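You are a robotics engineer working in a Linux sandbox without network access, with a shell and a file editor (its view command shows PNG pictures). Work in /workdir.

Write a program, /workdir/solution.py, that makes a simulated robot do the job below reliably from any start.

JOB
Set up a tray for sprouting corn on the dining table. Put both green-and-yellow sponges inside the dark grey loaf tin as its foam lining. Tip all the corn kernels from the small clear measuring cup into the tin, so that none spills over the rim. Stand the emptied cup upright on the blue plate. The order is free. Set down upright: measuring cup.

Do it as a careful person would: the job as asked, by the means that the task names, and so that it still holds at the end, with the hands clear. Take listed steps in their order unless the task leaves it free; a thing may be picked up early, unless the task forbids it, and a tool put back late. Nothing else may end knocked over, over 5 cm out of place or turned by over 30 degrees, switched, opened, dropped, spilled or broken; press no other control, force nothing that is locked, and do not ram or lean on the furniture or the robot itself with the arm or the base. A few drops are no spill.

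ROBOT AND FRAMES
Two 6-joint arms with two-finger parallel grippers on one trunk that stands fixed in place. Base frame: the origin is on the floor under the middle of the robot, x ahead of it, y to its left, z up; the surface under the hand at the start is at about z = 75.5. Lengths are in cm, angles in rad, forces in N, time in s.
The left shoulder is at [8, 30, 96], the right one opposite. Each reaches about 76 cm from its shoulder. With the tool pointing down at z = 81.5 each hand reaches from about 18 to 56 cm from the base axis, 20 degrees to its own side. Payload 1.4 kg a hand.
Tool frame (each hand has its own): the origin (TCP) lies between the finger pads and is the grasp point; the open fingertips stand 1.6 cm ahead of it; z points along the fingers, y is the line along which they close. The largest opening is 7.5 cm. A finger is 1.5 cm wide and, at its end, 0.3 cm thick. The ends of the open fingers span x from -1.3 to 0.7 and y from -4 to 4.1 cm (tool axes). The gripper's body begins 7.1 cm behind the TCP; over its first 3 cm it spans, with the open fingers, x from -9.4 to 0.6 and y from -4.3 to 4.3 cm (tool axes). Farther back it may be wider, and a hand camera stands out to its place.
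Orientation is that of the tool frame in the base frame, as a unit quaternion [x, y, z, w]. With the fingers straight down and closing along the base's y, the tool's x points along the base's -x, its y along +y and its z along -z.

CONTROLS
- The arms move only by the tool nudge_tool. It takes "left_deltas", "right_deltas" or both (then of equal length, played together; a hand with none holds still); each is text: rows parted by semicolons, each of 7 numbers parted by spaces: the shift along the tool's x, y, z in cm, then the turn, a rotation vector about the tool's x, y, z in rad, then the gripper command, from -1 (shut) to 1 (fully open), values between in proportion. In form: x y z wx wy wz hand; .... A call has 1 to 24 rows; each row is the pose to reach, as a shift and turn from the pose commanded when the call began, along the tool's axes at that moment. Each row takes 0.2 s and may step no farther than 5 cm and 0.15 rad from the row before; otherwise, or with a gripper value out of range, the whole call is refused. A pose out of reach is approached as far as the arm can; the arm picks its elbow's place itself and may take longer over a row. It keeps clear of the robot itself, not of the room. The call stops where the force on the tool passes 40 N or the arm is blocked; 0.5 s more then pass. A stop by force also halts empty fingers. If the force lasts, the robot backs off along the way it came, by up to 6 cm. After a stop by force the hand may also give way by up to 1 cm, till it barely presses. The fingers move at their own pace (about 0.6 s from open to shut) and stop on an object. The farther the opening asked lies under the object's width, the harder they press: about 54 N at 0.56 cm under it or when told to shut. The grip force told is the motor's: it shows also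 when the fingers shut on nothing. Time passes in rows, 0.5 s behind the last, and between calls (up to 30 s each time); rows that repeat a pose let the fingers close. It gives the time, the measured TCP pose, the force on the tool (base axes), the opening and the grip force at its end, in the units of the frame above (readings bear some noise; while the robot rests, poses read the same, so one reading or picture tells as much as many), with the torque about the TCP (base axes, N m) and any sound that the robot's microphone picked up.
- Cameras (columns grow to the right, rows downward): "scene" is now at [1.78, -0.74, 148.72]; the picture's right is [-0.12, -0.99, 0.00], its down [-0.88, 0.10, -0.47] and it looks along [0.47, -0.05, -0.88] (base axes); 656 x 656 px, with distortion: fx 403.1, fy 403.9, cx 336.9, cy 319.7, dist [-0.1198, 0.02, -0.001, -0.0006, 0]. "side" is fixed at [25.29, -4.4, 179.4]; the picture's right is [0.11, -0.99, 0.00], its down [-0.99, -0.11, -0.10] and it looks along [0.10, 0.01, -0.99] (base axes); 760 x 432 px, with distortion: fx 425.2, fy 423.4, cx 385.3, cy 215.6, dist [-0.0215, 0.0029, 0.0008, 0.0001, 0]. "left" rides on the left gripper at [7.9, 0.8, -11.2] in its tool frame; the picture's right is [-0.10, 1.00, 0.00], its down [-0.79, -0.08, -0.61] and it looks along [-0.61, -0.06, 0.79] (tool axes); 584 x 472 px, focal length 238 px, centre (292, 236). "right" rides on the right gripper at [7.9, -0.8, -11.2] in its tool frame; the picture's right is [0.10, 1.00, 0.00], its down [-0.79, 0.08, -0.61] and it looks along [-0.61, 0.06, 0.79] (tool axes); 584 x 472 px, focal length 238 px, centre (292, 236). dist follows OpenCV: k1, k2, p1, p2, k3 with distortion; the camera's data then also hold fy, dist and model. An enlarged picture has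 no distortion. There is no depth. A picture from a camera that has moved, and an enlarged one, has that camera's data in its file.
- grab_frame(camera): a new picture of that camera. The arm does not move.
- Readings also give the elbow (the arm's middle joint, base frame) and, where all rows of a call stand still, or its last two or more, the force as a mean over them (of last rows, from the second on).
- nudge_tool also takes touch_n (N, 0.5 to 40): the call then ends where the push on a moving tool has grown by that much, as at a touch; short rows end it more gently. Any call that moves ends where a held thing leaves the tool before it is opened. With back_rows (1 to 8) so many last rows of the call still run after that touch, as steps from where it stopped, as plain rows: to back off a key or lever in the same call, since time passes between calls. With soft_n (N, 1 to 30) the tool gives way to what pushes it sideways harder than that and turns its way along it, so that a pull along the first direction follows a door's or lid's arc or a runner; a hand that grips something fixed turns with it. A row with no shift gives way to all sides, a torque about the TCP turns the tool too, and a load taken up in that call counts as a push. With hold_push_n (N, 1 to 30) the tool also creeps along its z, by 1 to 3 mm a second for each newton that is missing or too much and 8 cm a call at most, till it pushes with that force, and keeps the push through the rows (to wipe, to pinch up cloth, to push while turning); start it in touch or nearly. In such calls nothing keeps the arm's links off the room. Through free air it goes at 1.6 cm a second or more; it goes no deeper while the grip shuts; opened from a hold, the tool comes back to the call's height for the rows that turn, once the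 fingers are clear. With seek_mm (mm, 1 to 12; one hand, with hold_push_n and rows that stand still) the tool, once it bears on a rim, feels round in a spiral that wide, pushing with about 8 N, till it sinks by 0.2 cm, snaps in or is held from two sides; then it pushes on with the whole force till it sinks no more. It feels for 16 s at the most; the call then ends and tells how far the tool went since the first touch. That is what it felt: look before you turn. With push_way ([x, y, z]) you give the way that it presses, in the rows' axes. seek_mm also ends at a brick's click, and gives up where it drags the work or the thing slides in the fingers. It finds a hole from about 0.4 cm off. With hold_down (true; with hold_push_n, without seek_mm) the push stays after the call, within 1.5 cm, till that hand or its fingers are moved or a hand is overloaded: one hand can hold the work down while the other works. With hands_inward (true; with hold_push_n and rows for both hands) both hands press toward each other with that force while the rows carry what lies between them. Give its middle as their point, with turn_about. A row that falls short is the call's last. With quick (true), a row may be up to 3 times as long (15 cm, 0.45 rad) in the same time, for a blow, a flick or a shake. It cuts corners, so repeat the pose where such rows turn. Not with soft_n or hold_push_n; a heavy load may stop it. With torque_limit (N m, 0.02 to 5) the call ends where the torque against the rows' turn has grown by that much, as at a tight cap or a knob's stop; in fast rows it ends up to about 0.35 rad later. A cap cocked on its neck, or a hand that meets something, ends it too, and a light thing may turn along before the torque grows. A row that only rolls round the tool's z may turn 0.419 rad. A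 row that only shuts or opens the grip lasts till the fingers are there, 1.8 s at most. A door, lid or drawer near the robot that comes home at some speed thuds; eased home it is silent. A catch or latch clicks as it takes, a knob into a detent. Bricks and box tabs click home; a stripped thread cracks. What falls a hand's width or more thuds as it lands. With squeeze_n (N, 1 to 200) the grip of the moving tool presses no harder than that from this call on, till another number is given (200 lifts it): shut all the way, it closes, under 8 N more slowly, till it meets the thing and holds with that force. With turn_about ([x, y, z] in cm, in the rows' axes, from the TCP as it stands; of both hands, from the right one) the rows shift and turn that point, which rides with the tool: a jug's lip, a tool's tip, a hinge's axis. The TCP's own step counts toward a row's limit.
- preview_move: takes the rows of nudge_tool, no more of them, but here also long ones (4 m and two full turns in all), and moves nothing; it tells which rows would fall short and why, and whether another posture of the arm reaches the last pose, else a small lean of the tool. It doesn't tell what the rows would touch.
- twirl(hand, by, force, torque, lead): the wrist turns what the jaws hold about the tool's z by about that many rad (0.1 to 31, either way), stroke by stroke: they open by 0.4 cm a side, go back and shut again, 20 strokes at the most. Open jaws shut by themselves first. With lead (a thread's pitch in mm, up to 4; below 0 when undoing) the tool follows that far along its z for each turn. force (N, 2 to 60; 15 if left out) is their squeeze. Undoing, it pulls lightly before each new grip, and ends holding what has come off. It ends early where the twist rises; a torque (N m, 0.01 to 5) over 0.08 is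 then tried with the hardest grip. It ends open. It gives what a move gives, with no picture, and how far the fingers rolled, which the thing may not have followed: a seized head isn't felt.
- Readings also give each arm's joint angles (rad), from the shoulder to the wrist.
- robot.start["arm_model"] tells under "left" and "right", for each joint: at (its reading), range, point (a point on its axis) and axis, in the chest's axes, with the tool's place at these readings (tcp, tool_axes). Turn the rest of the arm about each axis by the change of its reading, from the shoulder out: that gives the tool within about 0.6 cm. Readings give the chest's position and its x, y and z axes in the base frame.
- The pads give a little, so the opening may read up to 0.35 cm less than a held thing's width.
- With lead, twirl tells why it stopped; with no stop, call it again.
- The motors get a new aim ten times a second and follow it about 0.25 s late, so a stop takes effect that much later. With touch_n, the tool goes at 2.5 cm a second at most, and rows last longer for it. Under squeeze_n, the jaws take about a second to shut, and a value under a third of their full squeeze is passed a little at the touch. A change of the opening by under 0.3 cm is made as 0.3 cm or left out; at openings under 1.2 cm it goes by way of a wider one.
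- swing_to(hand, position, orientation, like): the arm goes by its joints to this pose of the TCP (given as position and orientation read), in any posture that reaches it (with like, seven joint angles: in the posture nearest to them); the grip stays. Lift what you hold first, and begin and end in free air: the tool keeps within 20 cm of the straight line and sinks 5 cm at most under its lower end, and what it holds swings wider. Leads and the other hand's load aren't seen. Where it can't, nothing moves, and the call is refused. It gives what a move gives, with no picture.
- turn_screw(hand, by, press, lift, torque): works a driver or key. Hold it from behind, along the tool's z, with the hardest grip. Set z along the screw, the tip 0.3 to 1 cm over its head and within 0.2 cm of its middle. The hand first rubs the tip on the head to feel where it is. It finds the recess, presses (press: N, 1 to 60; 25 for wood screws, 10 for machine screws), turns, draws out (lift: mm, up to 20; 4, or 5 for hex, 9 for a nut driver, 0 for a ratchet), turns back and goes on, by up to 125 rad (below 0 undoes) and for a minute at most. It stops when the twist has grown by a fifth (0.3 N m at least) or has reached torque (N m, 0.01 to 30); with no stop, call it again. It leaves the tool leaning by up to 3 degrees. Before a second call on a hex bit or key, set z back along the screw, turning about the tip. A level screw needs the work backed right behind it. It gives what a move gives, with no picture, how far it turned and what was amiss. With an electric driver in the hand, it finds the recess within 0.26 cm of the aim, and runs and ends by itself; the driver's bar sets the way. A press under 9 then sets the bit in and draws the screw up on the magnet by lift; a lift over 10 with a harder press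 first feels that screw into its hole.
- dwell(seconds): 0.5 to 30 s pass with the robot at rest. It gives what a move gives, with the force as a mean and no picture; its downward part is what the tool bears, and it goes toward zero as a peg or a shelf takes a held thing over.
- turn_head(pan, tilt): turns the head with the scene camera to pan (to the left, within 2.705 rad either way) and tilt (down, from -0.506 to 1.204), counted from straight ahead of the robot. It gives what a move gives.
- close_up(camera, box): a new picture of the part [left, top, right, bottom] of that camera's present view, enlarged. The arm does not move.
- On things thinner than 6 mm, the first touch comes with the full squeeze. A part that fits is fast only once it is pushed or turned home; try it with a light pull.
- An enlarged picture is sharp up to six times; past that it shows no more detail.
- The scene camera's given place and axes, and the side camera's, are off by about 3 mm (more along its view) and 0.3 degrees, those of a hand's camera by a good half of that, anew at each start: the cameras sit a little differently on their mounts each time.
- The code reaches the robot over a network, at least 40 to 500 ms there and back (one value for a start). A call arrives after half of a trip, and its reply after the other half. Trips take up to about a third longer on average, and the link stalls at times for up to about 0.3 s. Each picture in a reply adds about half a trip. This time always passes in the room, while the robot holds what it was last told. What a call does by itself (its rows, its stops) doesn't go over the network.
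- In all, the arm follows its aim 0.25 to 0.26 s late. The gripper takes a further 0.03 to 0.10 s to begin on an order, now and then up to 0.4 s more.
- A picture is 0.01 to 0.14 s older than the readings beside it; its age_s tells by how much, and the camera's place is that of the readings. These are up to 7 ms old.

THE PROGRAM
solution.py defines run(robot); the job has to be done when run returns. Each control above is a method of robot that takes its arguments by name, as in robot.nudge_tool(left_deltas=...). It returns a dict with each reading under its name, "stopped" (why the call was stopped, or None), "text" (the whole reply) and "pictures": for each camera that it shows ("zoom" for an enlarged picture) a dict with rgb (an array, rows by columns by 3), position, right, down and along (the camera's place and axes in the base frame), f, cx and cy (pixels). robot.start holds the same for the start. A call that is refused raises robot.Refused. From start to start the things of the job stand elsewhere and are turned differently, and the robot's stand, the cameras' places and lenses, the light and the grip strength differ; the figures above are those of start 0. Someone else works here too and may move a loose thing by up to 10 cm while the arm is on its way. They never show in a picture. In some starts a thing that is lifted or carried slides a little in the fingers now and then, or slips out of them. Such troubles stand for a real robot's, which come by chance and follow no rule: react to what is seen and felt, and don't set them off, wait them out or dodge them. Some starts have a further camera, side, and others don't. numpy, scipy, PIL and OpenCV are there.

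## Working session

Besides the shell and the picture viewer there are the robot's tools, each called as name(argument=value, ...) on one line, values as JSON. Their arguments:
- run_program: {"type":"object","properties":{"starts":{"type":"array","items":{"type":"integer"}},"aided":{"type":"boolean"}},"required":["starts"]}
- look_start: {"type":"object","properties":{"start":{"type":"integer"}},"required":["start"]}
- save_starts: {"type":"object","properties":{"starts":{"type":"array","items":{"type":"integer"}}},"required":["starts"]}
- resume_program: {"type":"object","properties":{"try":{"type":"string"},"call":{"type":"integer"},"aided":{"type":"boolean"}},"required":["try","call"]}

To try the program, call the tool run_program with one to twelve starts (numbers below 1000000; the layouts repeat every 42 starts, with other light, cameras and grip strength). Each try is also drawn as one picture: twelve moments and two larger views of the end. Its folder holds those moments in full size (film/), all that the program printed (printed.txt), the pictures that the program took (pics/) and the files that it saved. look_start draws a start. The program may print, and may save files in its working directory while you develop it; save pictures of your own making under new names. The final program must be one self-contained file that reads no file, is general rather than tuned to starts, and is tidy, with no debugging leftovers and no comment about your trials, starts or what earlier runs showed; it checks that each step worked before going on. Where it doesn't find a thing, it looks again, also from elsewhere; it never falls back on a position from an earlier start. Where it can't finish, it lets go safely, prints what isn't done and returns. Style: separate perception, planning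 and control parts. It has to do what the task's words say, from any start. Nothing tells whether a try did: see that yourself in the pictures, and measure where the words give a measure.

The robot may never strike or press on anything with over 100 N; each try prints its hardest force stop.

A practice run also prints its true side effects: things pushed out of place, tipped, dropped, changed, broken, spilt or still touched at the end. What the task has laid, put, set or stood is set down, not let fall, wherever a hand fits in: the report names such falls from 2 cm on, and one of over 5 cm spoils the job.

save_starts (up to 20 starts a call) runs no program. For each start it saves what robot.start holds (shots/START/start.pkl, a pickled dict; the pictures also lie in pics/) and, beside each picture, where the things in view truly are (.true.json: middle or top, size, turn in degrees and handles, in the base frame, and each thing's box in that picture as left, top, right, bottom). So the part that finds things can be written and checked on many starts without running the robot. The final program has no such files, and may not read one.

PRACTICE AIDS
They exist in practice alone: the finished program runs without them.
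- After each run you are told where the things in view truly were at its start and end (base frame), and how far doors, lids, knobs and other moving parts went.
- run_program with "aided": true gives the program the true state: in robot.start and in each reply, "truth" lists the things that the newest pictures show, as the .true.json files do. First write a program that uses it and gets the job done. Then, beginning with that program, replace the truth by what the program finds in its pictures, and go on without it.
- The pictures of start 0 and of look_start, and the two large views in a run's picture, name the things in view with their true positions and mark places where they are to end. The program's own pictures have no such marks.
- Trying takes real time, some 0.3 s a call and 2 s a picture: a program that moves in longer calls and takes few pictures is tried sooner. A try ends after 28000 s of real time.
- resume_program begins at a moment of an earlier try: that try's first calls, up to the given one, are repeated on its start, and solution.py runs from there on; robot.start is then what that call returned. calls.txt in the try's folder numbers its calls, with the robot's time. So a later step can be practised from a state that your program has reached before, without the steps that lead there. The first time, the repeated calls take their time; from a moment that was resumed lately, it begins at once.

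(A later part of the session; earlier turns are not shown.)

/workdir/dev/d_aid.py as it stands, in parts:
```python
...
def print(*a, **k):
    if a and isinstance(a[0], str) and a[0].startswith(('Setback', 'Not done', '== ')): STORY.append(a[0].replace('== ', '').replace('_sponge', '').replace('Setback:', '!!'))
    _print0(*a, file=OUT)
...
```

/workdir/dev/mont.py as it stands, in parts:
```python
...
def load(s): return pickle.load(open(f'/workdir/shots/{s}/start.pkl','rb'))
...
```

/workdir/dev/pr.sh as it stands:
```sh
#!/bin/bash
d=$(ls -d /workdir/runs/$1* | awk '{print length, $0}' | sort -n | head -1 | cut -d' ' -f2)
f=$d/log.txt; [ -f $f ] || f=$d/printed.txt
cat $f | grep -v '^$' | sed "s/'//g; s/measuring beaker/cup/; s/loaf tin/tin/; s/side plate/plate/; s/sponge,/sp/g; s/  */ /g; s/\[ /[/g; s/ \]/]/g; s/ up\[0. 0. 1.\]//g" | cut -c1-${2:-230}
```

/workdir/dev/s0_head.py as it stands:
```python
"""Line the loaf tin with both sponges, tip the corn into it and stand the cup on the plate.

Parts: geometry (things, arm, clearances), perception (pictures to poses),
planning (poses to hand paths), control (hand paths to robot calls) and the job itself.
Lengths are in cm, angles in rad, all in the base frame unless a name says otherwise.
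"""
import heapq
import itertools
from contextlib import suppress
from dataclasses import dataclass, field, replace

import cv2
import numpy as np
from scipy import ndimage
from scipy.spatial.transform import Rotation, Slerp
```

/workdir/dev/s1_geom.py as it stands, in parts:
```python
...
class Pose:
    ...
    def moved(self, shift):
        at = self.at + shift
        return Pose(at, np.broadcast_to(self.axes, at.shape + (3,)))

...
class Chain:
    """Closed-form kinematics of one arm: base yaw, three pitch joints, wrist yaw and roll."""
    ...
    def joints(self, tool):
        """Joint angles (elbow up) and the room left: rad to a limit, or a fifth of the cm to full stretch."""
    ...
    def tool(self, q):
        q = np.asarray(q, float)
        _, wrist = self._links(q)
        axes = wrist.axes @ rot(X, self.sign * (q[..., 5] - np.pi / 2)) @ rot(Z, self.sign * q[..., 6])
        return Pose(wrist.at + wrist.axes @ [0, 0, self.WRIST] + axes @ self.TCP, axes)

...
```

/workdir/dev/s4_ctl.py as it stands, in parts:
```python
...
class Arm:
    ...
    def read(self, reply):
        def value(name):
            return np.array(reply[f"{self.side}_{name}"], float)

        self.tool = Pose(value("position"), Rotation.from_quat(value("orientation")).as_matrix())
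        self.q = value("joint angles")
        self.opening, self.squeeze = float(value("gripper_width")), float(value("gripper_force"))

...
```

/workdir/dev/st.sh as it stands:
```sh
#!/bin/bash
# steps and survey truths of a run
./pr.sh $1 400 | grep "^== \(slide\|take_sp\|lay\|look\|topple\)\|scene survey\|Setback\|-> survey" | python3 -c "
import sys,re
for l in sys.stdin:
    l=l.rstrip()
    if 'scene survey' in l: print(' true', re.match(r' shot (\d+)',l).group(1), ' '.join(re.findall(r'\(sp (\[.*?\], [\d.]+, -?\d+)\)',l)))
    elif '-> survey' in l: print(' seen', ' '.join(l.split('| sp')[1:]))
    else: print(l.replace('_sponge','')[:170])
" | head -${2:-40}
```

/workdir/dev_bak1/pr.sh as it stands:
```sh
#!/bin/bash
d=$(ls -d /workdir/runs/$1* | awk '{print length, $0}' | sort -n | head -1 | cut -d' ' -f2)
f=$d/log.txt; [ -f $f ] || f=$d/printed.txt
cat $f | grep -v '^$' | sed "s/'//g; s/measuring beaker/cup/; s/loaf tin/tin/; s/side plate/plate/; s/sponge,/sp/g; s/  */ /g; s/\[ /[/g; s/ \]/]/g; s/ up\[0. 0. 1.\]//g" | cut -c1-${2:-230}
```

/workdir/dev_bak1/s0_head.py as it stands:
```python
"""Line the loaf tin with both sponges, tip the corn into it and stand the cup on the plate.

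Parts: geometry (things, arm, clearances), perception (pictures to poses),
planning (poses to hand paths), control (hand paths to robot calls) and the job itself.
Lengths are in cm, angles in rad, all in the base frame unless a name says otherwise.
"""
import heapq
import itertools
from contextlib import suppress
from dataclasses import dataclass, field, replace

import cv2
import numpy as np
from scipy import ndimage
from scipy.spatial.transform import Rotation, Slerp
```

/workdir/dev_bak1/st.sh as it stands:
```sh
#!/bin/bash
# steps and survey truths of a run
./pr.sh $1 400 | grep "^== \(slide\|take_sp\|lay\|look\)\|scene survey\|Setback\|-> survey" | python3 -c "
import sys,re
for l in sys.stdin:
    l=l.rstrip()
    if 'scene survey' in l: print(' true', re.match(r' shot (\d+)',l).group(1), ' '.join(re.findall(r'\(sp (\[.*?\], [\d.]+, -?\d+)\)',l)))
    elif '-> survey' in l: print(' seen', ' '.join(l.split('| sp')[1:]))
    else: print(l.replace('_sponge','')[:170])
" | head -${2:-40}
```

```bash
cd /workdir/dev; ./st.sh 019 60; ./pr.sh 019 250 | grep -v "shot\|fits" | sed -n 1,200p | awk '/== slide/{n++} n>=3 && n<=7' | cut -c1-220
```

```text
 true 3 [47.4, 3.0, 77.1], 78.7, 38 [73.7, 13.3, 77.1], 78.7, 67
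 seen  [73.64 13.4 77.1] yaw68   [47.42 3.03 77.1] yaw38
== take ([47.42 3.03 77.1] yaw38, [47.42 3.03 78.31] yaw-142 up[0.51 0.39 -0.77])
== lay ([0.69 -0. 1.44] yaw180 up[-0.61 0. -0.79])
 true 18 [63.4, -1.5, 78.1], 80.2, 142 [73.7, 13.3, 77.1], 78.7, 67
 seen  [73.64 13.4 77.1] yaw68   [64.1 -1.57 77.63] yaw145 up[-0.05 -0.04 1.]
== slide ([73.64 13.4 77.1] yaw68, Slide above=False from [72.45 18.71 77.92] to [67.02 13.17 77.92] end [72.13 9.64 77.1] yaw118)
 true 24 [63.4, -1.5, 78.1], 80.2, 142 [74.7, 12.7, 77.1], 78.7, -94
 seen  [74.62 12.82 77.1] yaw86   [64.09 -1.57 77.65] yaw145 up[-0.05 -0.04 1.]
== slide ([74.62 12.82 77.1] yaw86, Slide above=False from [71.87 17.91 77.92] to [68.39 10.97 77.92] end [74.33 8.78 77.1] yaw136)
 true 30 [63.4, -1.5, 78.1], 80.2, 142 [75.2, 12.1, 77.1], 78.7, -82
 seen  [75.17 12.17 77.1] yaw99   [64.1 -1.57 77.64] yaw145 up[-0.05 -0.04 1.]
== slide ([75.17 12.17 77.1] yaw99, Slide above=True from [75.14 12.04 79.72] to [65.06 15.9 79.72] end [65.83 15.74 77.1] yaw99)
 true 36 [63.4, -1.5, 78.1], 80.2, 142 [75.1, 12.0, 77.1], 78.7, -82
 seen  [75.06 12.16 77.1] yaw98   [64.09 -1.57 77.65] yaw145 up[-0.05 -0.04 1.]
== slide ([75.06 12.16 77.1] yaw98, Slide above=True from [75.03 12.02 79.72] to [65. 16.02 79.72] end [65.77 15.87 77.1] yaw98)
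Setback: the left arm was stopped: stopped in row 12 (left hand): the arm was blocked (hand on something outside); the commanded pose is now the measured one.
 true 42 [63.4, -1.5, 78.1], 80.2, 142 [75.1, 12.0, 77.1], 78.7, -82
 seen  [75.06 12.16 77.1] yaw98   [64.07 -1.57 77.66] yaw145 up[-0.06 -0.04 1.]
== slide ([75.06 12.16 77.1] yaw98, Slide above=True from [75.04 12.02 79.72] to [65. 16.01 79.72] end [65.77 15.85 77.1] yaw98)
 true 48 [63.4, -1.5, 78.1], 80.2, 142 [75.1, 12.0, 77.1], 78.7, -82
 seen  [75.06 12.16 77.1] yaw98   [64.07 -1.56 77.65] yaw145 up[-0.06 -0.04 1.]
== slide ([75.06 12.16 77.1] yaw98, Slide above=True from [75.04 12.02 79.72] to [65. 16.01 79.72] end [65.77 15.86 77.1] yaw98)
 true 54 [63.4, -1.5, 78.1], 80.2, 142 [75.1, 12.0, 77.1], 78.7, -82
 seen  [75.06 12.16 77.1] yaw98   [64.1 -1.57 77.64] yaw145 up[-0.05 -0.05 1.]
== slide ([75.06 12.16 77.1] yaw98, Slide above=True from [75.04 12.01 79.72] to [65. 16.02 79.72] end [65.77 15.86 77.1] yaw98)
 true 60 [63.4, -1.5, 78.1], 80.2, 142 [65.0, 16.4, 77.1], 78.7, -92
 seen  [64.95 16.55 77.1] yaw88   [64.1 -1.57 77.64] yaw145 up[-0.05 -0.04 1.]
== slide ([64.95 16.55 77.1] yaw88, Slide above=True from [65.43 18. 79.95] to [55.9 12.91 79.95] end [56.12 11.84 77.1] yaw88)
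 true 66 [63.4, -1.5, 78.1], 80.2, 142 [57.3, 12.8, 77.1], 78.7, -94
 seen  [57.25 12.92 77.1] yaw85   [64.09 -1.57 77.64] yaw145 up[-0.05 -0.04 1.]
== take ([57.25 12.92 77.1] yaw85, [57.25 12.92 78.42] yaw80 up[0. -0.71 -0.7])
== lay ([0.67 -0.11 0.87] yaw-0 up[-0.69 0.09 -0.72])
 true 81 [63.3, -1.5, 78.1], 80.2, 142 [58.0, -8.2, 78.1], 79.8, -39
 seen  [63.96 -1.57 77.64] yaw145 up[-0.06 -0.04 1.]   [58.46 -8.3 77.78] yaw143 up[-0.01 -0.06 1.]
 true 93 [63.3, -1.5, 78.1], 80.2, 142 [58.0, -8.2, 78.1], 79.8, -39
 seen  [63.96 -1.57 77.65] yaw145 up[-0.06 -0.04 1.]   [58.51 -8.31 77.75] yaw143 up[-0. -0.07 1.]
== slide_sponge ([75.17 12.17 77.1] yaw99, Slide above=True from [75.14 12.04 79.72] to [65.06 15.9 79.72] end [65.83 15.74 77.1] yaw99)
 t112.3 left n28 at[75.14 12.24 86.4] off[-0. 0.2 0.68] [-0.2 -0.2 -0.] F[-15.6 3.7 1.9] w0.0 gf40.0 room0.12
 -> sponge (0.1s) seen [75.32 12.28 76.04] yaw97 up[0.06 0.01 1.] upright [75.96 12.42 76.07] shift [0.79 0.25 -1.03] moved False
 TEXT left hand out of reach, approached as far as the arm can: row 3 (row 3: the arm is stretched; short by 2.1 cm and 0.017 rad) / left joints allow a turn about the tools z of: [0.0, 0.0]
 t113.9 left n3 at[74.92 12.05 80.09] off[0. 0. 0.] [0. 0. 0.] F[3.3 -0.2 -3.] w0.0 gf40.1 room-0.00
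 TEXT left hand out of reach, approached as far as the arm can: row 1 (row 1: the arm is stretched; short by 1.0 cm and 0.017 rad) / left joints allow a turn about the tools z of: [0.0, 0.0]
 t114.7 left n1 at[75.45 11.95 81.17] off[0. 0. 0.] [0. 0. 0.] F[1.1 -2. -1.3] w0.0 gf40.0 room0.01
 -> sponge (0.1s) seen [75.24 12.42 75.34] yaw96 up[0.07 0.01 1.] upright [75.67 12.48 75.35] shift [0.49 0.31 -1.75] moved False
 TEXT left hand out of reach, approached as far as the arm can: row 3 (row 3: the arm is stretched; short by 0.9 cm and 0.0 rad) / left joints allow a turn about the tools z of: [0.0, 0.0]
 t116.2 left n5 at[74.66 12.32 77.91] off[0. 0. 0.] [0. 0. 0.] F[5.1 -1.7 -2.1] w0.0 gf40.1 room0.01
 t119.2 left n12 at[67.48 15.77 82.68] off[2.71 -0.88 4.77] [-2.7 -9.3 -0.1] F[4.5 -3.7 -0.6] w0.0 gf39.6 room0.40
 t120.8 left n5 at[67.33 15.91 89.28] off[-0.15 0.14 0.1] [-0.4 -0.5 -0.] F[-2.2 -0.4 -1.4] w0.0 gf40.3 room0.38
 t127.3 left n26 at[26.39 45.55 133.03] off[-1.06 0.88 -0.05] [-0.4 -2.2 0.2] F[2.4 -1.9 -0.6] w0.0 gf39.6 room0.64
 -> survey (1.8s) tin [60.99 -4.7 75.5] yaw51 | plate [29.81 -11.5 75.5] yaw-0 | cup [50.87 -25.14 75.5] yaw0 corn True | sp [75.06 12.16 77.1] yaw98 | sp [64.09 -1.57 77.65] yaw145 up[-0.05 -0.04 1.]
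== slide_sponge ([75.06 12.16 77.1] yaw98, Slide above=True from [75.03 12.02 79.72] to [65. 16.02 79.72] end [65.77 15.87 77.1] yaw98)
 t142.4 left n28 at[75.67 12.32 88.77] off[0.64 0.3 3.05] [-0.9 -3. -0.4] F[10.5 -2.7 1.8] w0.0 gf40.8 room0.14
 -> sponge (0.2s) seen [75.08 12.14 76.21] yaw96 up[0.06 0.01 1.] upright [75.83 12.27 76.2] shift [0.77 0.1 -0.9] moved False
 TEXT left hand out of reach, approached as far as the arm can: row 3 (row 3: the arm is stretched; short by 1.4 cm and 0.017 rad) / left joints allow a turn about the tools z of: [0.0, -0.349]
 t144.0 left n4 at[75.09 12.27 81.25] off[0. 0. 0.] [0. 0. 0.] F[4.7 -0.9 -2.] w0.0 gf40.6 room0.00
 TEXT left hand out of reach, approached as far as the arm can: row 1 (row 1: the arm is stretched; short by 1.1 cm and 0.017 rad) / left joints allow a turn about the tools z of: [0.0, -0.349]
 t144.8 left n1 at[75.38 12.2 81.58] off[0. 0. 0.] [0. 0. 0.] F[5.5 -1.5 -1.9] w0.0 gf40.1 room0.01
 -> sponge (0.2s) None
 TEXT left hand out of reach, approached as far as the arm can: row 3 (row 3: the arm is stretched; short by 0.9 cm and 0.0 rad) / left joints allow a turn about the tools z of: [0.0, -0.349]
 t146.3 left n5 at[75.98 12.03 82.41] off[0. 0. 0.] [0. 0. 0.] F[1.2 -1. 1.1] w0.0 gf40.2 room0.00
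 TEXT left joints allow a turn about the tools z of: [3.84, -0.349] / stops so far: 1 / stopped in row 12 (left hand): the arm was blocked (hand on something outside); the commanded pose is now the measured one
 t149.9 left n12 at[66.64 15.87 82.83] off[0. 0. 0.] [0. 0. 0.] F[-6.2 1.2 -0.5] w0.0 gf39.9 room0.39
Setback: the left arm was stopped: stopped in row 12 (left hand): the arm was blocked (hand on something outside); the commanded pose is now the measured one.
== let_go ()
 t151.1 left n3 at[66.61 15.87 88.56] off[-0.03 0. -0.77] [0.3 0.8 0.] F[1.4 0.1 -3.6] w0.0 gf40.6 room0.39
 t157.5 left n26 at[27.47 44.84 133.32] off[0.02 0.17 0.24] [-0.1 -1. 0.4] F[2.4 -1.9 3.6] w0.0 gf40.0 room0.64
 -> survey (1.6s) tin [61. -4.69 75.5] yaw51 | plate [29.82 -11.51 75.5] yaw-0 | cup [50.89 -25.14 75.5] yaw0 corn True | sp [75.06 12.16 77.1] yaw98 | sp [64.07 -1.57 77.66] yaw145 up[-0.06 -0.04 1.]
== slide_sponge ([75.06 12.16 77.1] yaw98, Slide above=True from [75.04 12.02 79.72] to [65. 16.01 79.72] end [65.77 15.85 77.1] yaw98)
 t172.2 left n28 at[75.48 11.91 87.29] off[0.44 -0.11 1.57] [0. -1.2 -0.] F[1.3 0. 1.8] w0.0 gf39.9 room0.14
 -> sponge (0.2s) seen [74.7 12.42 75.45] yaw96 up[0.08 0.01 1.] upright [75.6 12.53 75.43] shift [0.54 0.37 -1.67] moved False
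 TEXT left hand out of reach, approached as far as the arm can: row 3 (row 3: the arm is stretched; short by 1.0 cm and 0.017 rad) / left joints allow a turn about the tools z of: [0.0, 0.0] / stops so far: 1
 t173.8 left n4 at[75.89 11.93 83.4] off[0. 0. 0.] [0. 0. 0.] F[-4. 1.1 3.2] w0.0 gf40.7 room0.01
 TEXT left hand out of reach, approached as far as the arm can: row 2 (row 2: the arm is stretched; short by 2.0 cm and 0.035 rad) / left joints allow a turn about the tools z of: [0.0, -0.349] / stops so far: 1
 t174.8 left n2 at[75.55 12.23 81.9] off[0. 0. 0.] [0. 0. 0.] F[-5.3 -0.1 3.8] w0.0 gf40.3 room0.01
 -> sponge (0.2s) seen [76.27 12.76 76.2] yaw96 up[0.08 0.02 1.] upright [76.75 12.89 76.29] shift [1.69 0.72 -0.81] moved False
 TEXT left hand out of reach, approached as far as the arm can: row 1 (row 1: the arm is stretched; short by 0.6 cm and 0.0 rad) / left joints allow a turn about the tools z of: [0.0, -0.349] / stops so far: 1
 t175.9 left n5 at[74.56 12.57 78.4] off[0. 0. 0.] [0. 0. 0.] F[1.9 -0.3 -3.2] w0.0 gf40.5 room0.00
 t178.9 left n12 at[64.25 17.18 77.73] off[-0.45 0.21 -0.67] [-0.1 1. 0.1] F[3.3 -1.8 -3.5] w0.0 gf40.0 room0.39
 t180.2 left n3 at[64.19 17.22 83.97] off[-0.06 0.04 -0.26] [-0.3 -0.1 -0.] F[-4.7 0.5 -1.8] w0.0 gf39.8 room0.39
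 t186.7 left n26 at[26.89 45.42 133.02] off[-0.56 0.75 -0.06] [-0.4 -1.1 0.4] F[1.1 -1.7 2.8] w0.0 gf40.2 room0.64
 -> survey (1.7s) tin [60.99 -4.7 75.5] yaw51 | plate [29.82 -11.51 75.5] yaw-0 | cup [50.87 -25.13 75.5] yaw0 corn True | sp [75.06 12.16 77.1] yaw98 | sp [64.07 -1.56 77.65] yaw145 up[-0.06 -0.04 1.]
== slide_sponge ([75.06 12.16 77.1] yaw98, Slide above=True from [75.04 12.02 79.72] to [65. 16.01 79.72] end [65.77 15.86 77.1] yaw98)
 t201.8 left n28 at[75.32 12.37 87.45] off[0.28 0.35 1.73] [-0.8 -1.4 -0.2] F[9.2 -2.1 -1.1] w0.0 gf40.3 room0.14
 -> sponge (0.1s) seen [75.14 12.03 76.19] yaw96 up[0.06 0.01 1.] upright [75.83 12.17 76.19] shift [0.76 0.01 -0.91] moved False
 TEXT left hand out of reach, approached as far as the arm can: row 3 (row 3: the arm is stretched; short by 2.4 cm and 0.035 rad) / left joints allow a turn about the tools z of: [0.0, 0.0] / stops so far: 1
 t203.3 left n3 at[74.92 12.22 80.2] off[0. 0. 0.] [0. 0. 0.] F[6. -0.8 -4.] w0.0 gf39.9 room0.00
 TEXT left hand out of reach, approached as far as the arm can: row 1 (row 1: the arm is stretched; short by 0.9 cm and 0.017 rad) / left joints allow a turn about the tools z of: [0.0, 0.0] / stops so far: 1
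 t204.1 left n1 at[75.15 12.17 80.47] off[0. 0. 0.] [0. 0. 0.] F[2.7 -1. -3.] w0.0 gf39.9 room0.00
 -> sponge (0.2s) None
 TEXT left hand out of reach, approached as far as the arm can: row 3 (row 3: the arm is stretched; short by 0.8 cm and 0.0 rad) / left joints allow a turn about the tools z of: [0.0, 0.0] / stops so far: 1
 t205.6 left n4 at[76.2 11.78 82.5] off[0. 0. 0.] [0. 0. 0.] F[-4.1 0.6 2.7] w0.0 gf39.9 room0.00
 TEXT left hand out of reach, approached as far as the arm can: row 2 (row 2: the arm is stretched; short by 0.3 cm and 0.052 rad) / left joints allow a turn about the tools z of: [0.0, 0.0] / stops so far: 1
 t206.8 left n13 at[75.63 11.92 80.52] off[0. 0. 0.] [0. 0. 0.] F[-0.9 -1.1 1.] w0.0 gf39.9 room-0.00
 TEXT left hand out of reach, approached as far as the arm can: row 3 (row 3: the arm is stretched; short by 1.9 cm and 0.0 rad) / left joints allow a turn about the tools z of: [0.0, 0.0] / stops so far: 1
 t208.1 left n4 at[75.8 11.83 86.42] off[0. 0. 0.] [0. 0. 0.] F[-2.8 0.4 3.2] w0.0 gf40.2 room-0.00
 t214.9 left n28 at[28.91 44.34 133.64] off[1.46 -0.33 0.56] [0.6 1.8 0.3] F[2. -2.5 4.5] w0.0 gf40.1 room0.64
 -> survey (1.6s) tin [61. -4.69 75.5] yaw51 | plate [29.82 -11.51 75.5] yaw-0 | cup [50.87 -25.13 75.5] yaw0 corn True | sp [75.06 12.16 77.1] yaw98 | sp [64.1 -1.57 77.64] yaw145 up[-0.05 -0.05 1.]
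== slide_sponge ([75.06 12.16 77.1] yaw98, Slide above=True from [75.04 12.01 79.72] to [65. 16.02 79.72] end [65.77 15.86 77.1] yaw98)
 t229.8 left n29 at[74.3 12.44 83.77] off[-0.74 0.43 -1.95] [0.8 2.9 0.2] F[-7.7 1.6 1.4] w0.0 gf40.3 room0.14
 -> sponge (0.1s) seen [75.39 12.07 76.02] yaw96 up[0.05 0.01 1.] upright [75.8 12.12 76.09] shift [0.74 -0.04 -1.01] moved False
 TEXT left hand out of reach, approached as far as the arm can: row 2 (row 2: the arm is stretched; short by 0.9 cm and 0.017 rad) / left joints allow a turn about the tools z of: [0.0, 0.0] / stops so far: 1
 t231.1 left n2 at[74.88 11.87 79.86] off[0. 0. 0.] [0. 0. 0.] F[0.7 -0.9 -1.4] w0.0 gf39.7 room0.00
 TEXT left hand out of reach, approached as far as the arm can: row 1 (row 1: the arm is stretched; short by 0.8 cm and 0.017 rad) / left joints allow a turn about the tools z of: [0.0, 0.0] / stops so far: 1
 t231.9 left n1 at[75.74 11.75 81.54] off[0. 0. 0.] [0. 0. 0.] F[-2.9 0.8 3.] w0.0 gf40.0 room0.00
 -> sponge (0.2s) seen [75.17 12.5 76.45] yaw96 up[0.05 0.01 1.] upright [75.45 12.53 76.43] shift [0.39 0.37 -0.67] moved False
 t233.8 left n4 at[74.71 12.42 75.89] off[-0.71 0.03 -1.86] [0.3 1.9 -0.1] F[-0.1 0. -0.4] w0.0 gf40.3 room-0.01
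 t236.6 left n11 at[68.16 15.82 82.16] off[2.62 -0.95 4.41] [-3.1 -9. 0.1] F[5.1 -3.1 0.7] w0.0 gf40.5 room0.40
 t238.2 left n5 at[68.01 16.11 87.43] off[-0.15 0.29 -1.23] [0.3 1.6 -0.3] F[6.6 -1.9 -1.1] w0.0 gf40.0 room0.38
 t244.6 left n26 at[28.52 44.97 133.32] off[1.07 0.3 0.24] [-0.1 1.2 0.2] F[2. -2.5 -4.6] w0.0 gf40.1 room0.64
 -> survey (1.8s) tin [61.01 -4.68 75.5] yaw51 | plate [29.81 -11.5 75.5] yaw-0 | cup [50.89 -25.14 75.5] yaw0 corn True | sp [64.95 16.55 77.1] yaw88 | sp [64.1 -1.57 77.64] yaw145 up[-0.05 -0.04 1.]
```

```bash
cd /workdir/runs; d=$(ls -d 019*); ls $d | head -20; for x in $d; do [ -d $x ] && { ls $x/film; grep -n "11[4-9]\.\|14[6-9]\." $x/calls.txt | cut -c1-300 | head -20; }; done
```

```text
calls.txt
film
film.png
log.pkl
log.txt
pics
printed.txt
solution.py
00_0s.png
01_16s.png
02_41s.png
03_57s.png
04_82s.png
05_111s.png
06_150s.png
07_187s.png
08_228s.png
09_272s.png
10_331s.png
11_378s.png
78:78 114.7 s nudge_tool
79:79 114.8 s grab_frame
80:80 116.2 s nudge_tool
81:81 119.2 s nudge_tool
95:95 146.3 s nudge_tool
96:96 149.9 s nudge_tool
```

```bash
cd /workdir/runs/019*; ls pics | sed -n 60,110p | tr '\n' ' '
```

```text
067_zoom.png 068_zoom.json 068_zoom.png 069_zoom.json 069_zoom.png 073_left.json 073_left.png 075_left.json 075_left.png 084_scene.json 084_scene.png 085_zoom.json 085_zoom.png 086_zoom.json 086_zoom.png 087_zoom.json 087_zoom.png 091_left.json 091_left.png 094_left.json 094_left.png 102_scene.json 102_scene.png 103_zoom.json 103_zoom.png 104_zoom.json 104_zoom.png 105_zoom.json 105_zoom.png 109_left.json 109_left.png 112_left.json 112_left.png 119_scene.json 119_scene.png 120_zoom.json 120_zoom.png 121_zoom.json 121_zoom.png 122_zoom.json 122_zoom.png 126_left.json 126_left.png 129_left.json 129_left.png 136_scene.json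 136_scene.png 137_zoom.json 137_zoom.png 138_zoom.json 138_zoom.png 
```

```bash
cd /workdir/runs/019*; python3 -c "
from PIL import Image
im=Image.open('film/06_150s.png'); print(im.size); im.save('/tmp/a.png')"
```

```text
(640, 400)
```

View /tmp/a.png

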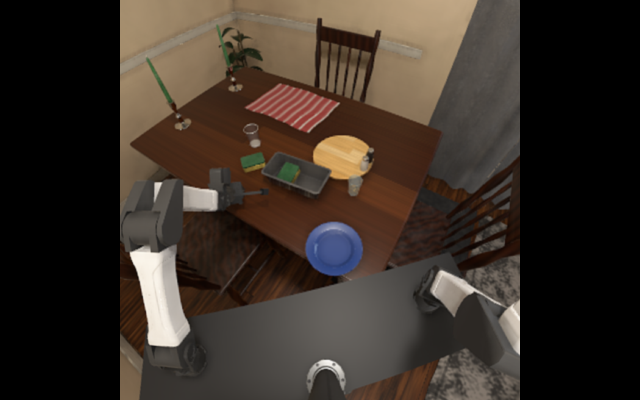

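```bash
cd /workdir/runs/019*; python3 -c "
from PIL import Image
a=Image.open('pics/084_scene.png'); b=Image.open('film.png'); print(a.size,b.size)
b=b.crop((0,b.size[1]-int(b.size[1]*0.45),b.size[0],b.size[1]))
im=Image.new('RGB',(max(a.size[0],b.size[0]),a.size[1]+b.size[1])); im.paste(a,(0,0)); im.paste(b,(0,a.size[1])); im.save('/tmp/a.png')"; ls pics | grep side | head -3
```

```text
(656, 656) (1280, 1000)
000_side.json
000_side.png
```

View /tmp/a.png

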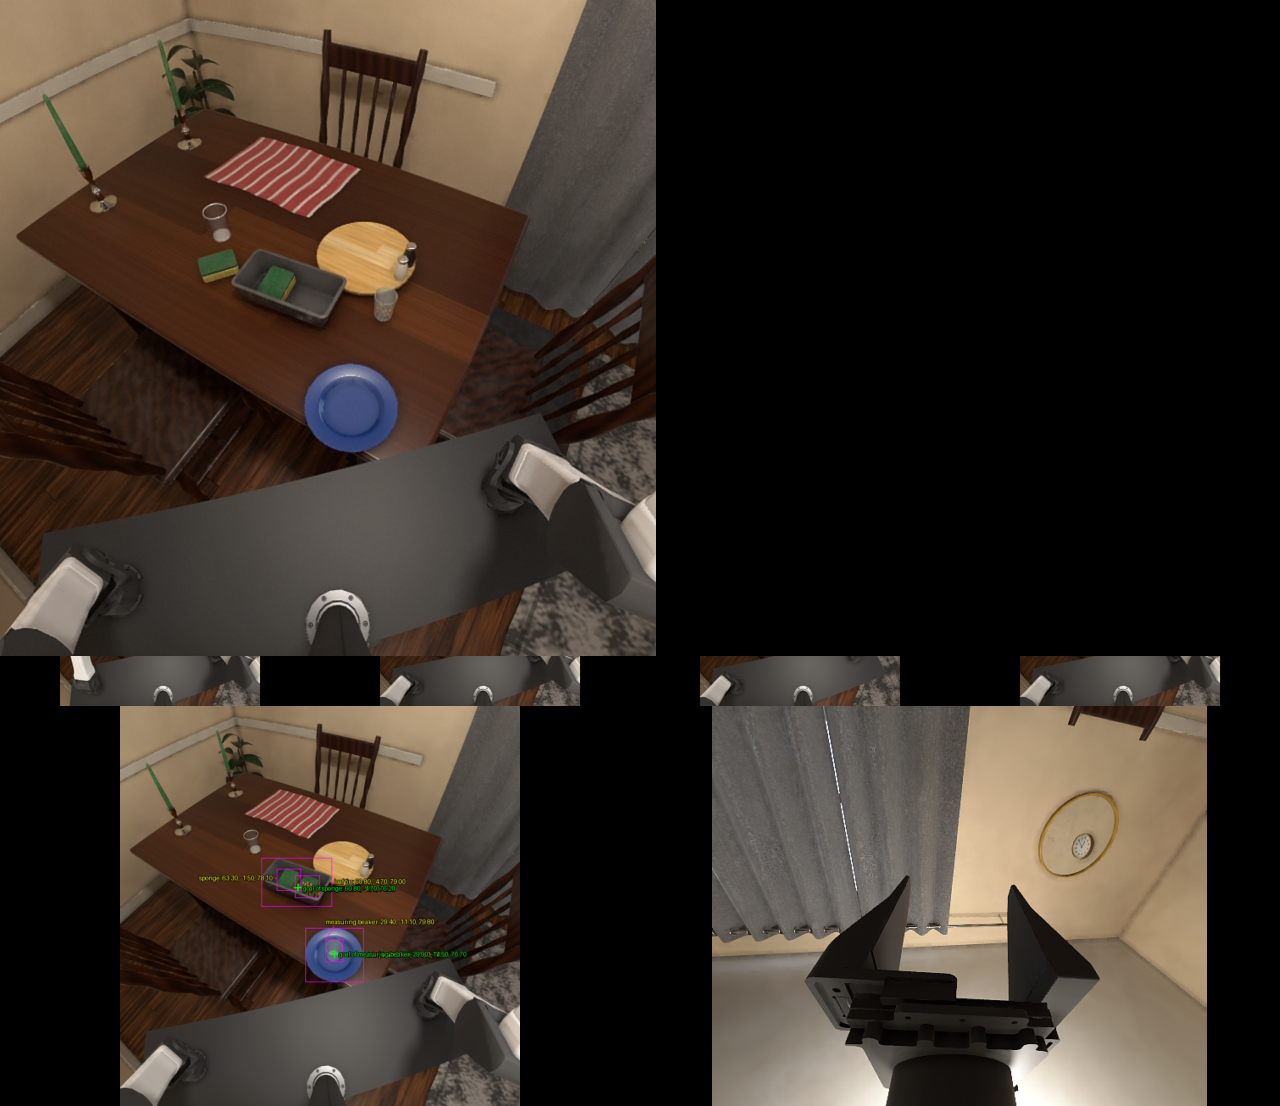

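```bash
cd /workdir; cp solution.py /tmp/sol_keep.py; cat > solution.py <<'E'
import numpy as np, cv2
from scipy.spatial.transform import Rotation as R
def run(robot):
    r = robot.start
    def show(r):
        print(r['time'], r['left_position'], np.round(R.from_quat(r['left_orientation']).as_matrix()[:, 2], 2), r['left_joint angles'], r['left_elbow'], r['left_ft_force'], r['left_ft_torque'], r.get('stopped'))
    show(r)
    ax = R.from_quat(r['left_orientation']).as_matrix()
    d = ax.T @ np.array([-0.93, 0.36, 0]) * 0.9
    for k in range(6):
        r = robot.nudge_tool(left_deltas='; '.join('%.3f %.3f %.3f 0 0 0 -1' % tuple(d * j) for j in (1, 2)))
        show(r)
        p = robot.close_up(camera='scene', box=[60, 180, 340, 460])['pictures']['zoom']
        cv2.imwrite(f'z{k}.png', p['rgb'][..., ::-1])
E
ls runs | grep ^019
```

```text
019_start17
```

resume_program(try="019_start17", call=80, aided=true)

```text
start 17: the program ran to its end; ended at 124 s after 12 calls; force stops 0; side effects: none; picture: runs/020_start17/film.png
truly, at the start (base frame, cm): sponge middle [47.4, 3.0, 77.1]; loaf tin middle [60.9, -4.7, 79.0], turned 52.0 degrees; sponge middle [73.7, 13.3, 77.1]; measuring beaker middle [50.9, -25.2, 79.3], turned -86.0 degrees; side plate middle [29.9, -11.5, 76.6], turned -141.0 degrees; salt shaker middle [59.3, -32.0, 81.5], turned -135.0 degrees; pepper shaker middle [62.9, -35.6, 81.5], turned -135.0 degrees; serving turntable middle [68.6, -26.2, 77.7], turned to -0.0 degrees (shut 0.0, open 360.0)
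truly, at the end (base frame, cm): sponge middle [63.4, -1.5, 78.1]; loaf tin middle [60.9, -4.7, 79.0], turned 52.0 degrees; sponge middle [74.9, 12.1, 77.1]; measuring beaker middle [50.9, -25.2, 79.3], turned -86.0 degrees; side plate middle [29.9, -11.5, 76.6], turned -141.0 degrees; juice glass middle [88.4, 10.6, 80.0], turned -135.0 degrees; serving turntable middle [68.6, -26.2, 77.7], turned to -0.0 degrees (shut 0.0, open 360.0); dining chair middle [57.5, 41.5, 51.7], turned 45.0 degrees
truly, parts that move: serving turntable turns from 0 (shut) to 360 (open) degrees: -0 at the start, -0 to -0 on the way, -0 at the end
116.2 [74.68, 12.33, 77.92] [ 0.7   0.05 -0.71] [0.243, 1.548, 0.0, 0.312, 0.524, 1.787, 1.703] [33.59, 23.2, 96.61] [5.1, -2.1, -2.9] [0.04, 0.13, 0.04] None
117.2 [73.86, 12.68, 80.0] [ 0.74  0.04 -0.67] [0.239, 1.295, 0.0, 0.787, 0.241, 1.785, 1.7] [32.59, 23.5, 103.21] [1.7, -0.3, -1.2] [0.02, -0.1, 0.06] None
118.5 [73.69, 13.02, 83.07] [ 0.8   0.02 -0.6 ] [0.234, 1.169, 0.0, 0.995, 0.063, 1.78, 1.702] [31.59, 23.91, 106.31] [-1.7, -0.6, 0.9] [0.06, -0.05, 0.08] None
119.7 [70.92, 13.79, 80.31] [ 0.76  0.03 -0.65] [0.232, 1.114, 0.0, 1.171, 0.01, 1.775, 1.7] [31.0, 24.09, 107.7] [3.2, -2.0, -1.3] [0.0, -0.1, 0.1] None
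120.9 [67.96, 14.99, 78.11] [ 0.71  0.05 -0.7 ] [0.223, 1.056, 0.0, 1.325, -0.012, 1.773, 1.689] [30.39, 24.5, 109.0] [2.0, -0.4, -3.0] [0.01, 0.03, 0.04] None
122.1 [66.78, 15.51, 78.67] [ 0.72  0.04 -0.69] [0.218, 0.998, 0.0, 1.433, -0.077, 1.77, 1.686] [29.61, 24.81, 110.3] [6.8, -3.5, -2.4] [0.01, 0.06, 0.06] None
123.3 [65.16, 16.26, 78.57] [ 0.72  0.04 -0.69] [0.211, 0.944, 0.0, 1.546, -0.138, 1.765, 1.681] [28.9, 25.11, 111.5] [6.7, -2.3, -2.8] [0.02, 0.07, 0.04] None
```

```bash
cd /workdir/runs/020_start17; python3 -c "
from PIL import Image
ims=[Image.open(f'z{k}.png').resize((520,520)) for k in range(6)]
im=Image.new('RGB',(1560,1040))
for k,a in enumerate(ims): im.paste(a,(k%3*520,k//3*520))
im.save('/tmp/a.png')"; cp /tmp/sol_keep.py /workdir/solution.py; cd /workdir/dev; cat > t30.py <<'E'
import pickle,sys
sys.path.insert(0,'/workdir/dev')
exec(open('s0_head.py').read()+open('s1_geom.py').read())
np.set_printoptions(precision=3, suppress=True, linewidth=200)
st=pickle.load(open('/workdir/shots/17/start.pkl','rb'))
ch=Chain('left',st['arm_model']['left'],np.array(st['chest position'],float))
q0=np.array([0.243, 1.548, 0.0, 0.312, 0.524, 1.787, 1.703]); t0=ch.tool(q0); print(t0.at)
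for k in range(7):
    q,room=ch.joints(t0.moved(np.array([-0.93,0.36,0])*1.8*k)); print(k,q,room)
print(ch.limits)
E
python3 t30.py
```

```text
[74.638 12.259 77.908]
0 [ 0.243  1.548 -0.     0.312  0.524  1.787  1.703] 0.0066545546000256195
1 [ 0.239  1.324 -0.     0.772  0.287  1.784  1.7  ] 0.3594452411053659
2 [ 0.235  1.217 -0.     0.992  0.174  1.781  1.697] 0.36258751211354157
3 [ 0.23   1.135 -0.     1.162  0.085  1.778  1.694] 0.3659350798091139
4 [ 0.225  1.066 -0.     1.307  0.009  1.775  1.69 ] 0.36950865988877646
5 [ 0.22   1.004 -0.     1.435 -0.059  1.771  1.686] 0.3733318397205463
6 [ 0.215  0.948 -0.     1.553 -0.121  1.768  1.682] 0.3774315913771433
[[-2.583  3.019]
 [-1.536  2.059]
 [ 0.     0.   ]
 [ 0.035  3.054]
 [-1.536  1.536]
 [ 0.035  3.107]
 [-2.059  2.059]]
```

View /tmp/a.png

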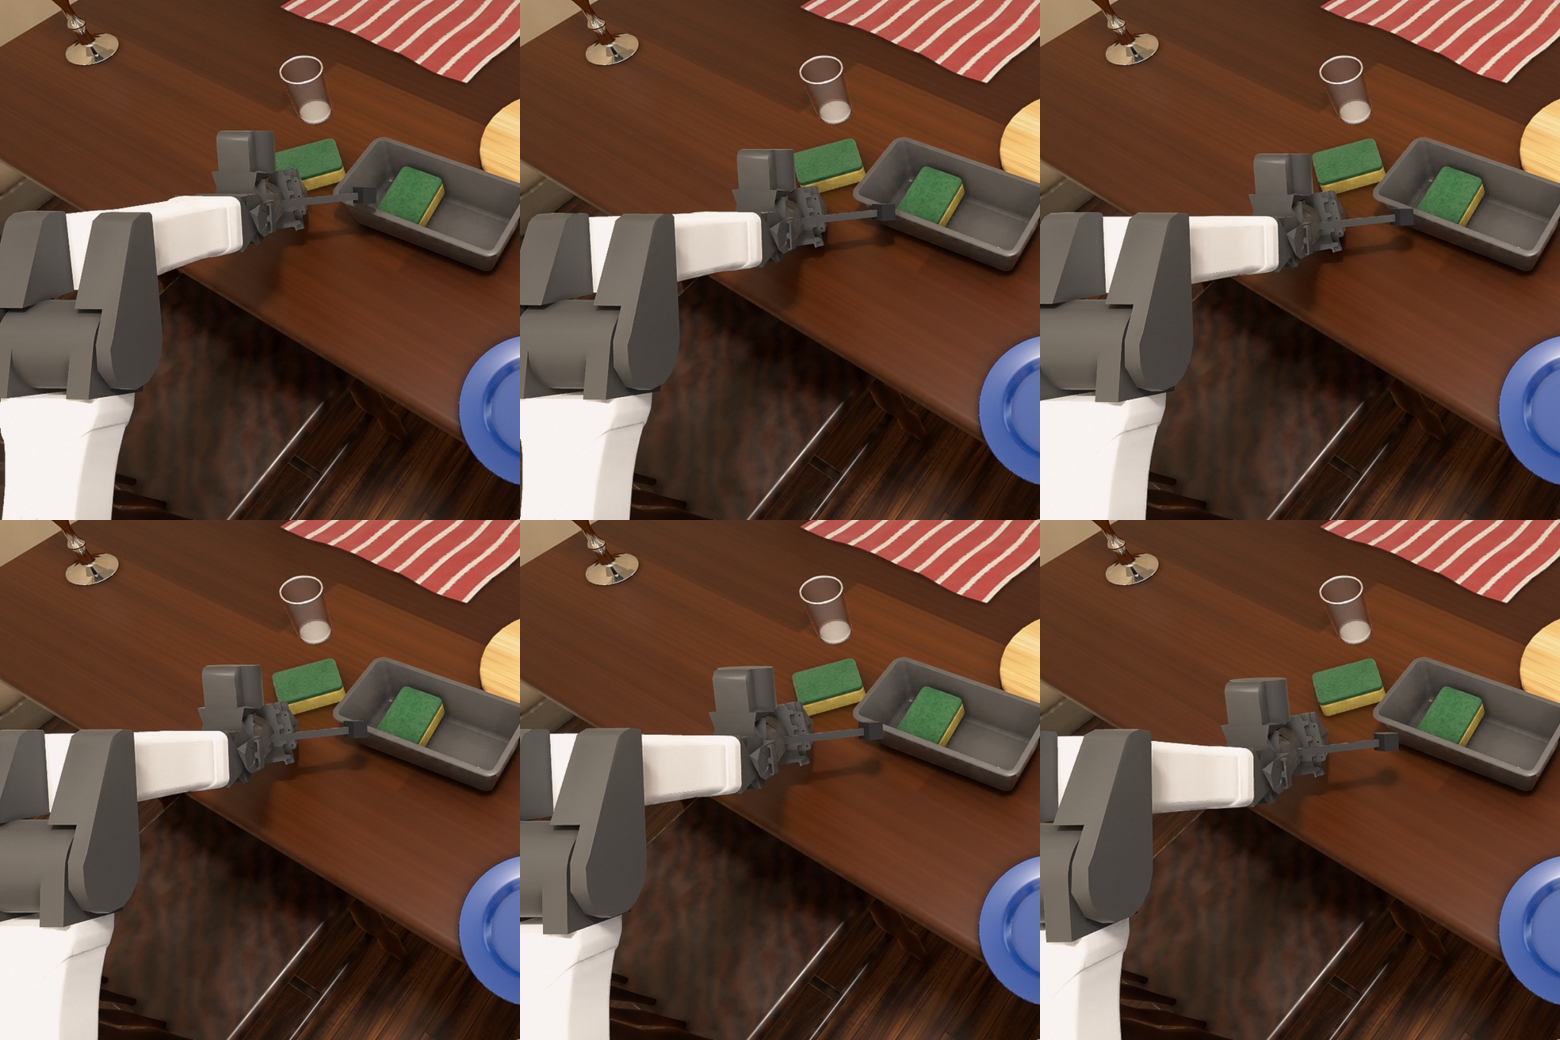

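```bash
cd /workdir; cat > solution.py <<'E'
import numpy as np, cv2
from scipy.spatial.transform import Rotation as R
def run(robot):
    r = robot.start
    def show(r):
        print(r['time'], r['left_position'], np.round(R.from_quat(r['left_orientation']).as_matrix()[:, 2], 2), r['left_joint angles'], r['left_ft_force'], r['left_ft_torque'])
        print('    ', ' / '.join(l for l in r['text'].split('\n') if not l.startswith(('left_', 'right_', 'chest', 'head', 'time', 'truth')))[:400])
    show(r)
    ax = R.from_quat(r['left_orientation']).as_matrix()
    d = ax.T @ np.array([-0.93, 0.36, 0]) * 0.9
    for k in range(4):
        r = robot.nudge_tool(left_deltas='; '.join('%.3f %.3f %.3f 0 0 0 -1' % tuple(d * j) for j in (1, 2)))
        show(r)
        for j in range(2): show(robot.dwell(seconds=0.5))
E
```

```text
(no output)
```

resume_program(try="019_start17", call=80)

```text
start 17: the program ran to its end; ended at 129 s after 12 calls; force stops 0; side effects: none; picture: runs/021_start17/film.png
truly, at the start (base frame, cm): sponge middle [47.4, 3.0, 77.1]; loaf tin middle [60.9, -4.7, 79.0], turned 52.0 degrees; sponge middle [73.7, 13.3, 77.1]; measuring beaker middle [50.9, -25.2, 79.3], turned -86.0 degrees; side plate middle [29.9, -11.5, 76.6], turned -141.0 degrees; salt shaker middle [59.3, -32.0, 81.5], turned -135.0 degrees; pepper shaker middle [62.9, -35.6, 81.5], turned -135.0 degrees; serving turntable middle [68.6, -26.2, 77.7], turned to -0.0 degrees (shut 0.0, open 360.0)
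truly, at the end (base frame, cm): sponge middle [63.4, -1.5, 78.1]; loaf tin middle [60.9, -4.7, 79.0], turned 52.0 degrees; sponge middle [75.6, 12.0, 77.1]; measuring beaker middle [50.9, -25.2, 79.3], turned -86.0 degrees; side plate middle [29.9, -11.5, 76.6], turned -141.0 degrees; juice glass middle [88.4, 10.6, 80.0], turned -135.0 degrees; serving turntable middle [68.6, -26.2, 77.7], turned to -0.0 degrees (shut 0.0, open 360.0); dining chair middle [57.5, 41.5, 51.7], turned 45.0 degrees
truly, parts that move: serving turntable turns from 0 (shut) to 360 (open) degrees: -0 at the start, -0 to -0 on the way, -0 at the end
116.2 [74.68, 12.33, 77.92] [ 0.7   0.05 -0.71] [0.243, 1.548, 0.0, 0.312, 0.524, 1.787, 1.703] [5.1, -2.1, -2.9] [0.04, 0.13, 0.04]
     left hand out of reach, approached as far as the arm can: row 3 (row 3: the arm is stretched; short by 0.9 cm and 0.0 rad) / left joints allow a turn about the tool's z of: [0.0, 0.0]
117.2 [73.77, 12.74, 79.73] [ 0.74  0.04 -0.67] [0.239, 1.299, 0.0, 0.789, 0.243, 1.784, 1.7] [6.7, -1.7, -2.2] [0.03, -0.07, 0.06]
     left joints allow a turn about the tool's z of: [0.524, -0.349]
118.3 [74.33, 12.55, 82.83] [ 0.77  0.02 -0.64] [0.237, 1.246, 0.0, 0.805, 0.23, 1.777, 1.702] [-18.0, 3.9, 5.1] [-0.04, 0.0, 0.03]
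     
119.4 [73.57, 12.72, 80.49] [ 0.74  0.03 -0.67] [0.237, 1.272, 0.0, 0.81, 0.25, 1.777, 1.702] [-15.1, 3.2, 2.7] [-0.07, -0.07, 0.04]
     
120.5 [71.02, 13.62, 77.26] [ 0.7   0.04 -0.71] [0.234, 1.22, 0.0, 1.012, 0.155, 1.777, 1.696] [2.7, -1.6, -2.7] [0.03, 0.1, 0.05]
     left joints allow a turn about the tool's z of: [1.222, -0.349]
121.6 [71.03, 13.64, 77.52] [ 0.7   0.04 -0.71] [0.234, 1.213, 0.0, 1.016, 0.155, 1.777, 1.696] [-2.8, 0.9, -2.0] [0.01, 0.03, 0.02]
     
122.7 [71.05, 13.64, 77.54] [ 0.7   0.04 -0.71] [0.234, 1.213, 0.0, 1.016, 0.155, 1.777, 1.696] [-1.6, 0.4, -2.3] [-0.02, 0.04, 0.08]
     
123.7 [70.15, 14.1, 78.88] [ 0.72  0.04 -0.69] [0.23, 1.126, 0.0, 1.161, 0.065, 1.777, 1.693] [8.2, -2.6, -1.6] [0.0, 0.04, 0.05]
     left joints allow a turn about the tool's z of: [3.84, -0.349]
124.9 [70.14, 14.11, 78.85] [ 0.72  0.04 -0.69] [0.23, 1.127, 0.0, 1.161, 0.066, 1.777, 1.693] [5.7, -1.4, -2.8] [0.03, 0.03, 0.04]
     
126.0 [70.14, 14.12, 78.85] [ 0.72  0.04 -0.69] [0.23, 1.127, 0.0, 1.161, 0.066, 1.777, 1.693] [5.7, -2.5, -2.0] [-0.01, 0.01, 0.04]
     
127.0 [68.4, 14.85, 78.54] [ 0.72  0.04 -0.7 ] [0.223, 1.061, 0.0, 1.3, -0.002, 1.775, 1.691] [7.9, -3.5, -3.2] [-0.02, 0.07, 0.05]
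     left joints allow a turn about the tool's z of: [3.84, -0.349]
128.1 [68.39, 14.86, 78.51] [ 0.72  0.04 -0.7 ] [0.223, 1.063, 0.0, 1.3, -0.002, 1.775, 1.691] [5.6, -0.9, -2.4] [0.04, 0.05, 0.08]
     
129.2 [68.39, 14.87, 78.52] [ 0.72  0.04 -0.7 ] [0.223, 1.063, 0.0, 1.302, -0.002, 1.775, 1.691] [5.0, -2.0, -2.4] [0.05, 0.03, 0.04]
```

```bash
cd /workdir; cat > solution.py <<'E'
import numpy as np, cv2
from scipy.spatial.transform import Rotation as R
def run(robot):
    r = robot.start
    def show(r):
        print(r['time'], r['left_position'], [r['left_joint angles'][k] for k in (1,3,4)], r['left_ft_force'], r['left_ft_torque'])
    show(r)
    ax = R.from_quat(r['left_orientation']).as_matrix()
    d = ax.T @ np.array([-0.93, 0.36, 0]) * 0.9
    r = robot.nudge_tool(left_deltas='; '.join('%.3f %.3f %.3f 0 0 0 -1' % tuple(d * j) for j in (1, 2)))
    show(r)
    for j in range(16):
        r = robot.grab_frame(camera='left'); show(r)
E
```

```text
(no output)
```

resume_program(try="019_start17", call=80)

```text
start 17: the program crashed; ended at 117 s after 2 calls; force stops 0; side effects: none; picture: runs/022_start17/film.png
truly, at the start (base frame, cm): sponge middle [47.4, 3.0, 77.1]; loaf tin middle [60.9, -4.7, 79.0], turned 52.0 degrees; sponge middle [73.7, 13.3, 77.1]; measuring beaker middle [50.9, -25.2, 79.3], turned -86.0 degrees; side plate middle [29.9, -11.5, 76.6], turned -141.0 degrees; salt shaker middle [59.3, -32.0, 81.5], turned -135.0 degrees; pepper shaker middle [62.9, -35.6, 81.5], turned -135.0 degrees; serving turntable middle [68.6, -26.2, 77.7], turned to -0.0 degrees (shut 0.0, open 360.0)
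truly, at the end (base frame, cm): sponge middle [63.4, -1.5, 78.1]; loaf tin middle [60.9, -4.7, 79.0], turned 52.0 degrees; sponge middle [74.9, 12.1, 77.1]; measuring beaker middle [50.9, -25.2, 79.3], turned -86.0 degrees; side plate middle [29.9, -11.5, 76.6], turned -141.0 degrees; juice glass middle [88.4, 10.6, 80.0], turned -135.0 degrees; serving turntable middle [68.6, -26.2, 77.7], turned to -0.0 degrees (shut 0.0, open 360.0); dining chair middle [57.5, 41.5, 51.7], turned 45.0 degrees
truly, parts that move: serving turntable turns from 0 (shut) to 360 (open) degrees: -0 at the start, -0 to -0 on the way, -0 at the end
116.2 [74.68, 12.33, 77.92] [1.548, 0.312, 0.524] [5.1, -2.1, -2.9] [0.04, 0.13, 0.04]
117.2 [73.77, 12.74, 79.73] [1.299, 0.789, 0.243] [6.7, -1.7, -2.2] [0.03, -0.07, 0.06]
Traceback (most recent call last):
  File "solution.py", line 13, in run
    r = robot.grab_frame(camera='left'); show(r)
                                         ~~~~^^^
  File "solution.py", line 6, in show
    print(r['time'], r['left_position'], [r['left_joint angles'][k] for k in (1,3,4)], r['left_ft_force'], r['left_ft_torque'])
          ~^^^^^^^^
KeyError: 'time'
```

```bash
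cd /workdir; sed -i "s/r = robot.grab_frame(camera='left'); show(r)/p = robot.grab_frame(camera='left')['pictures']['left']; print(np.round(p['position'], 2), np.round(p['along'], 3)); cv2.imwrite(f'z{j}.png', p['rgb'][..., ::-1])/" solution.py; echo "    show(robot.dwell(seconds=0.5))" >> solution.py
```

```text
(no output)
```

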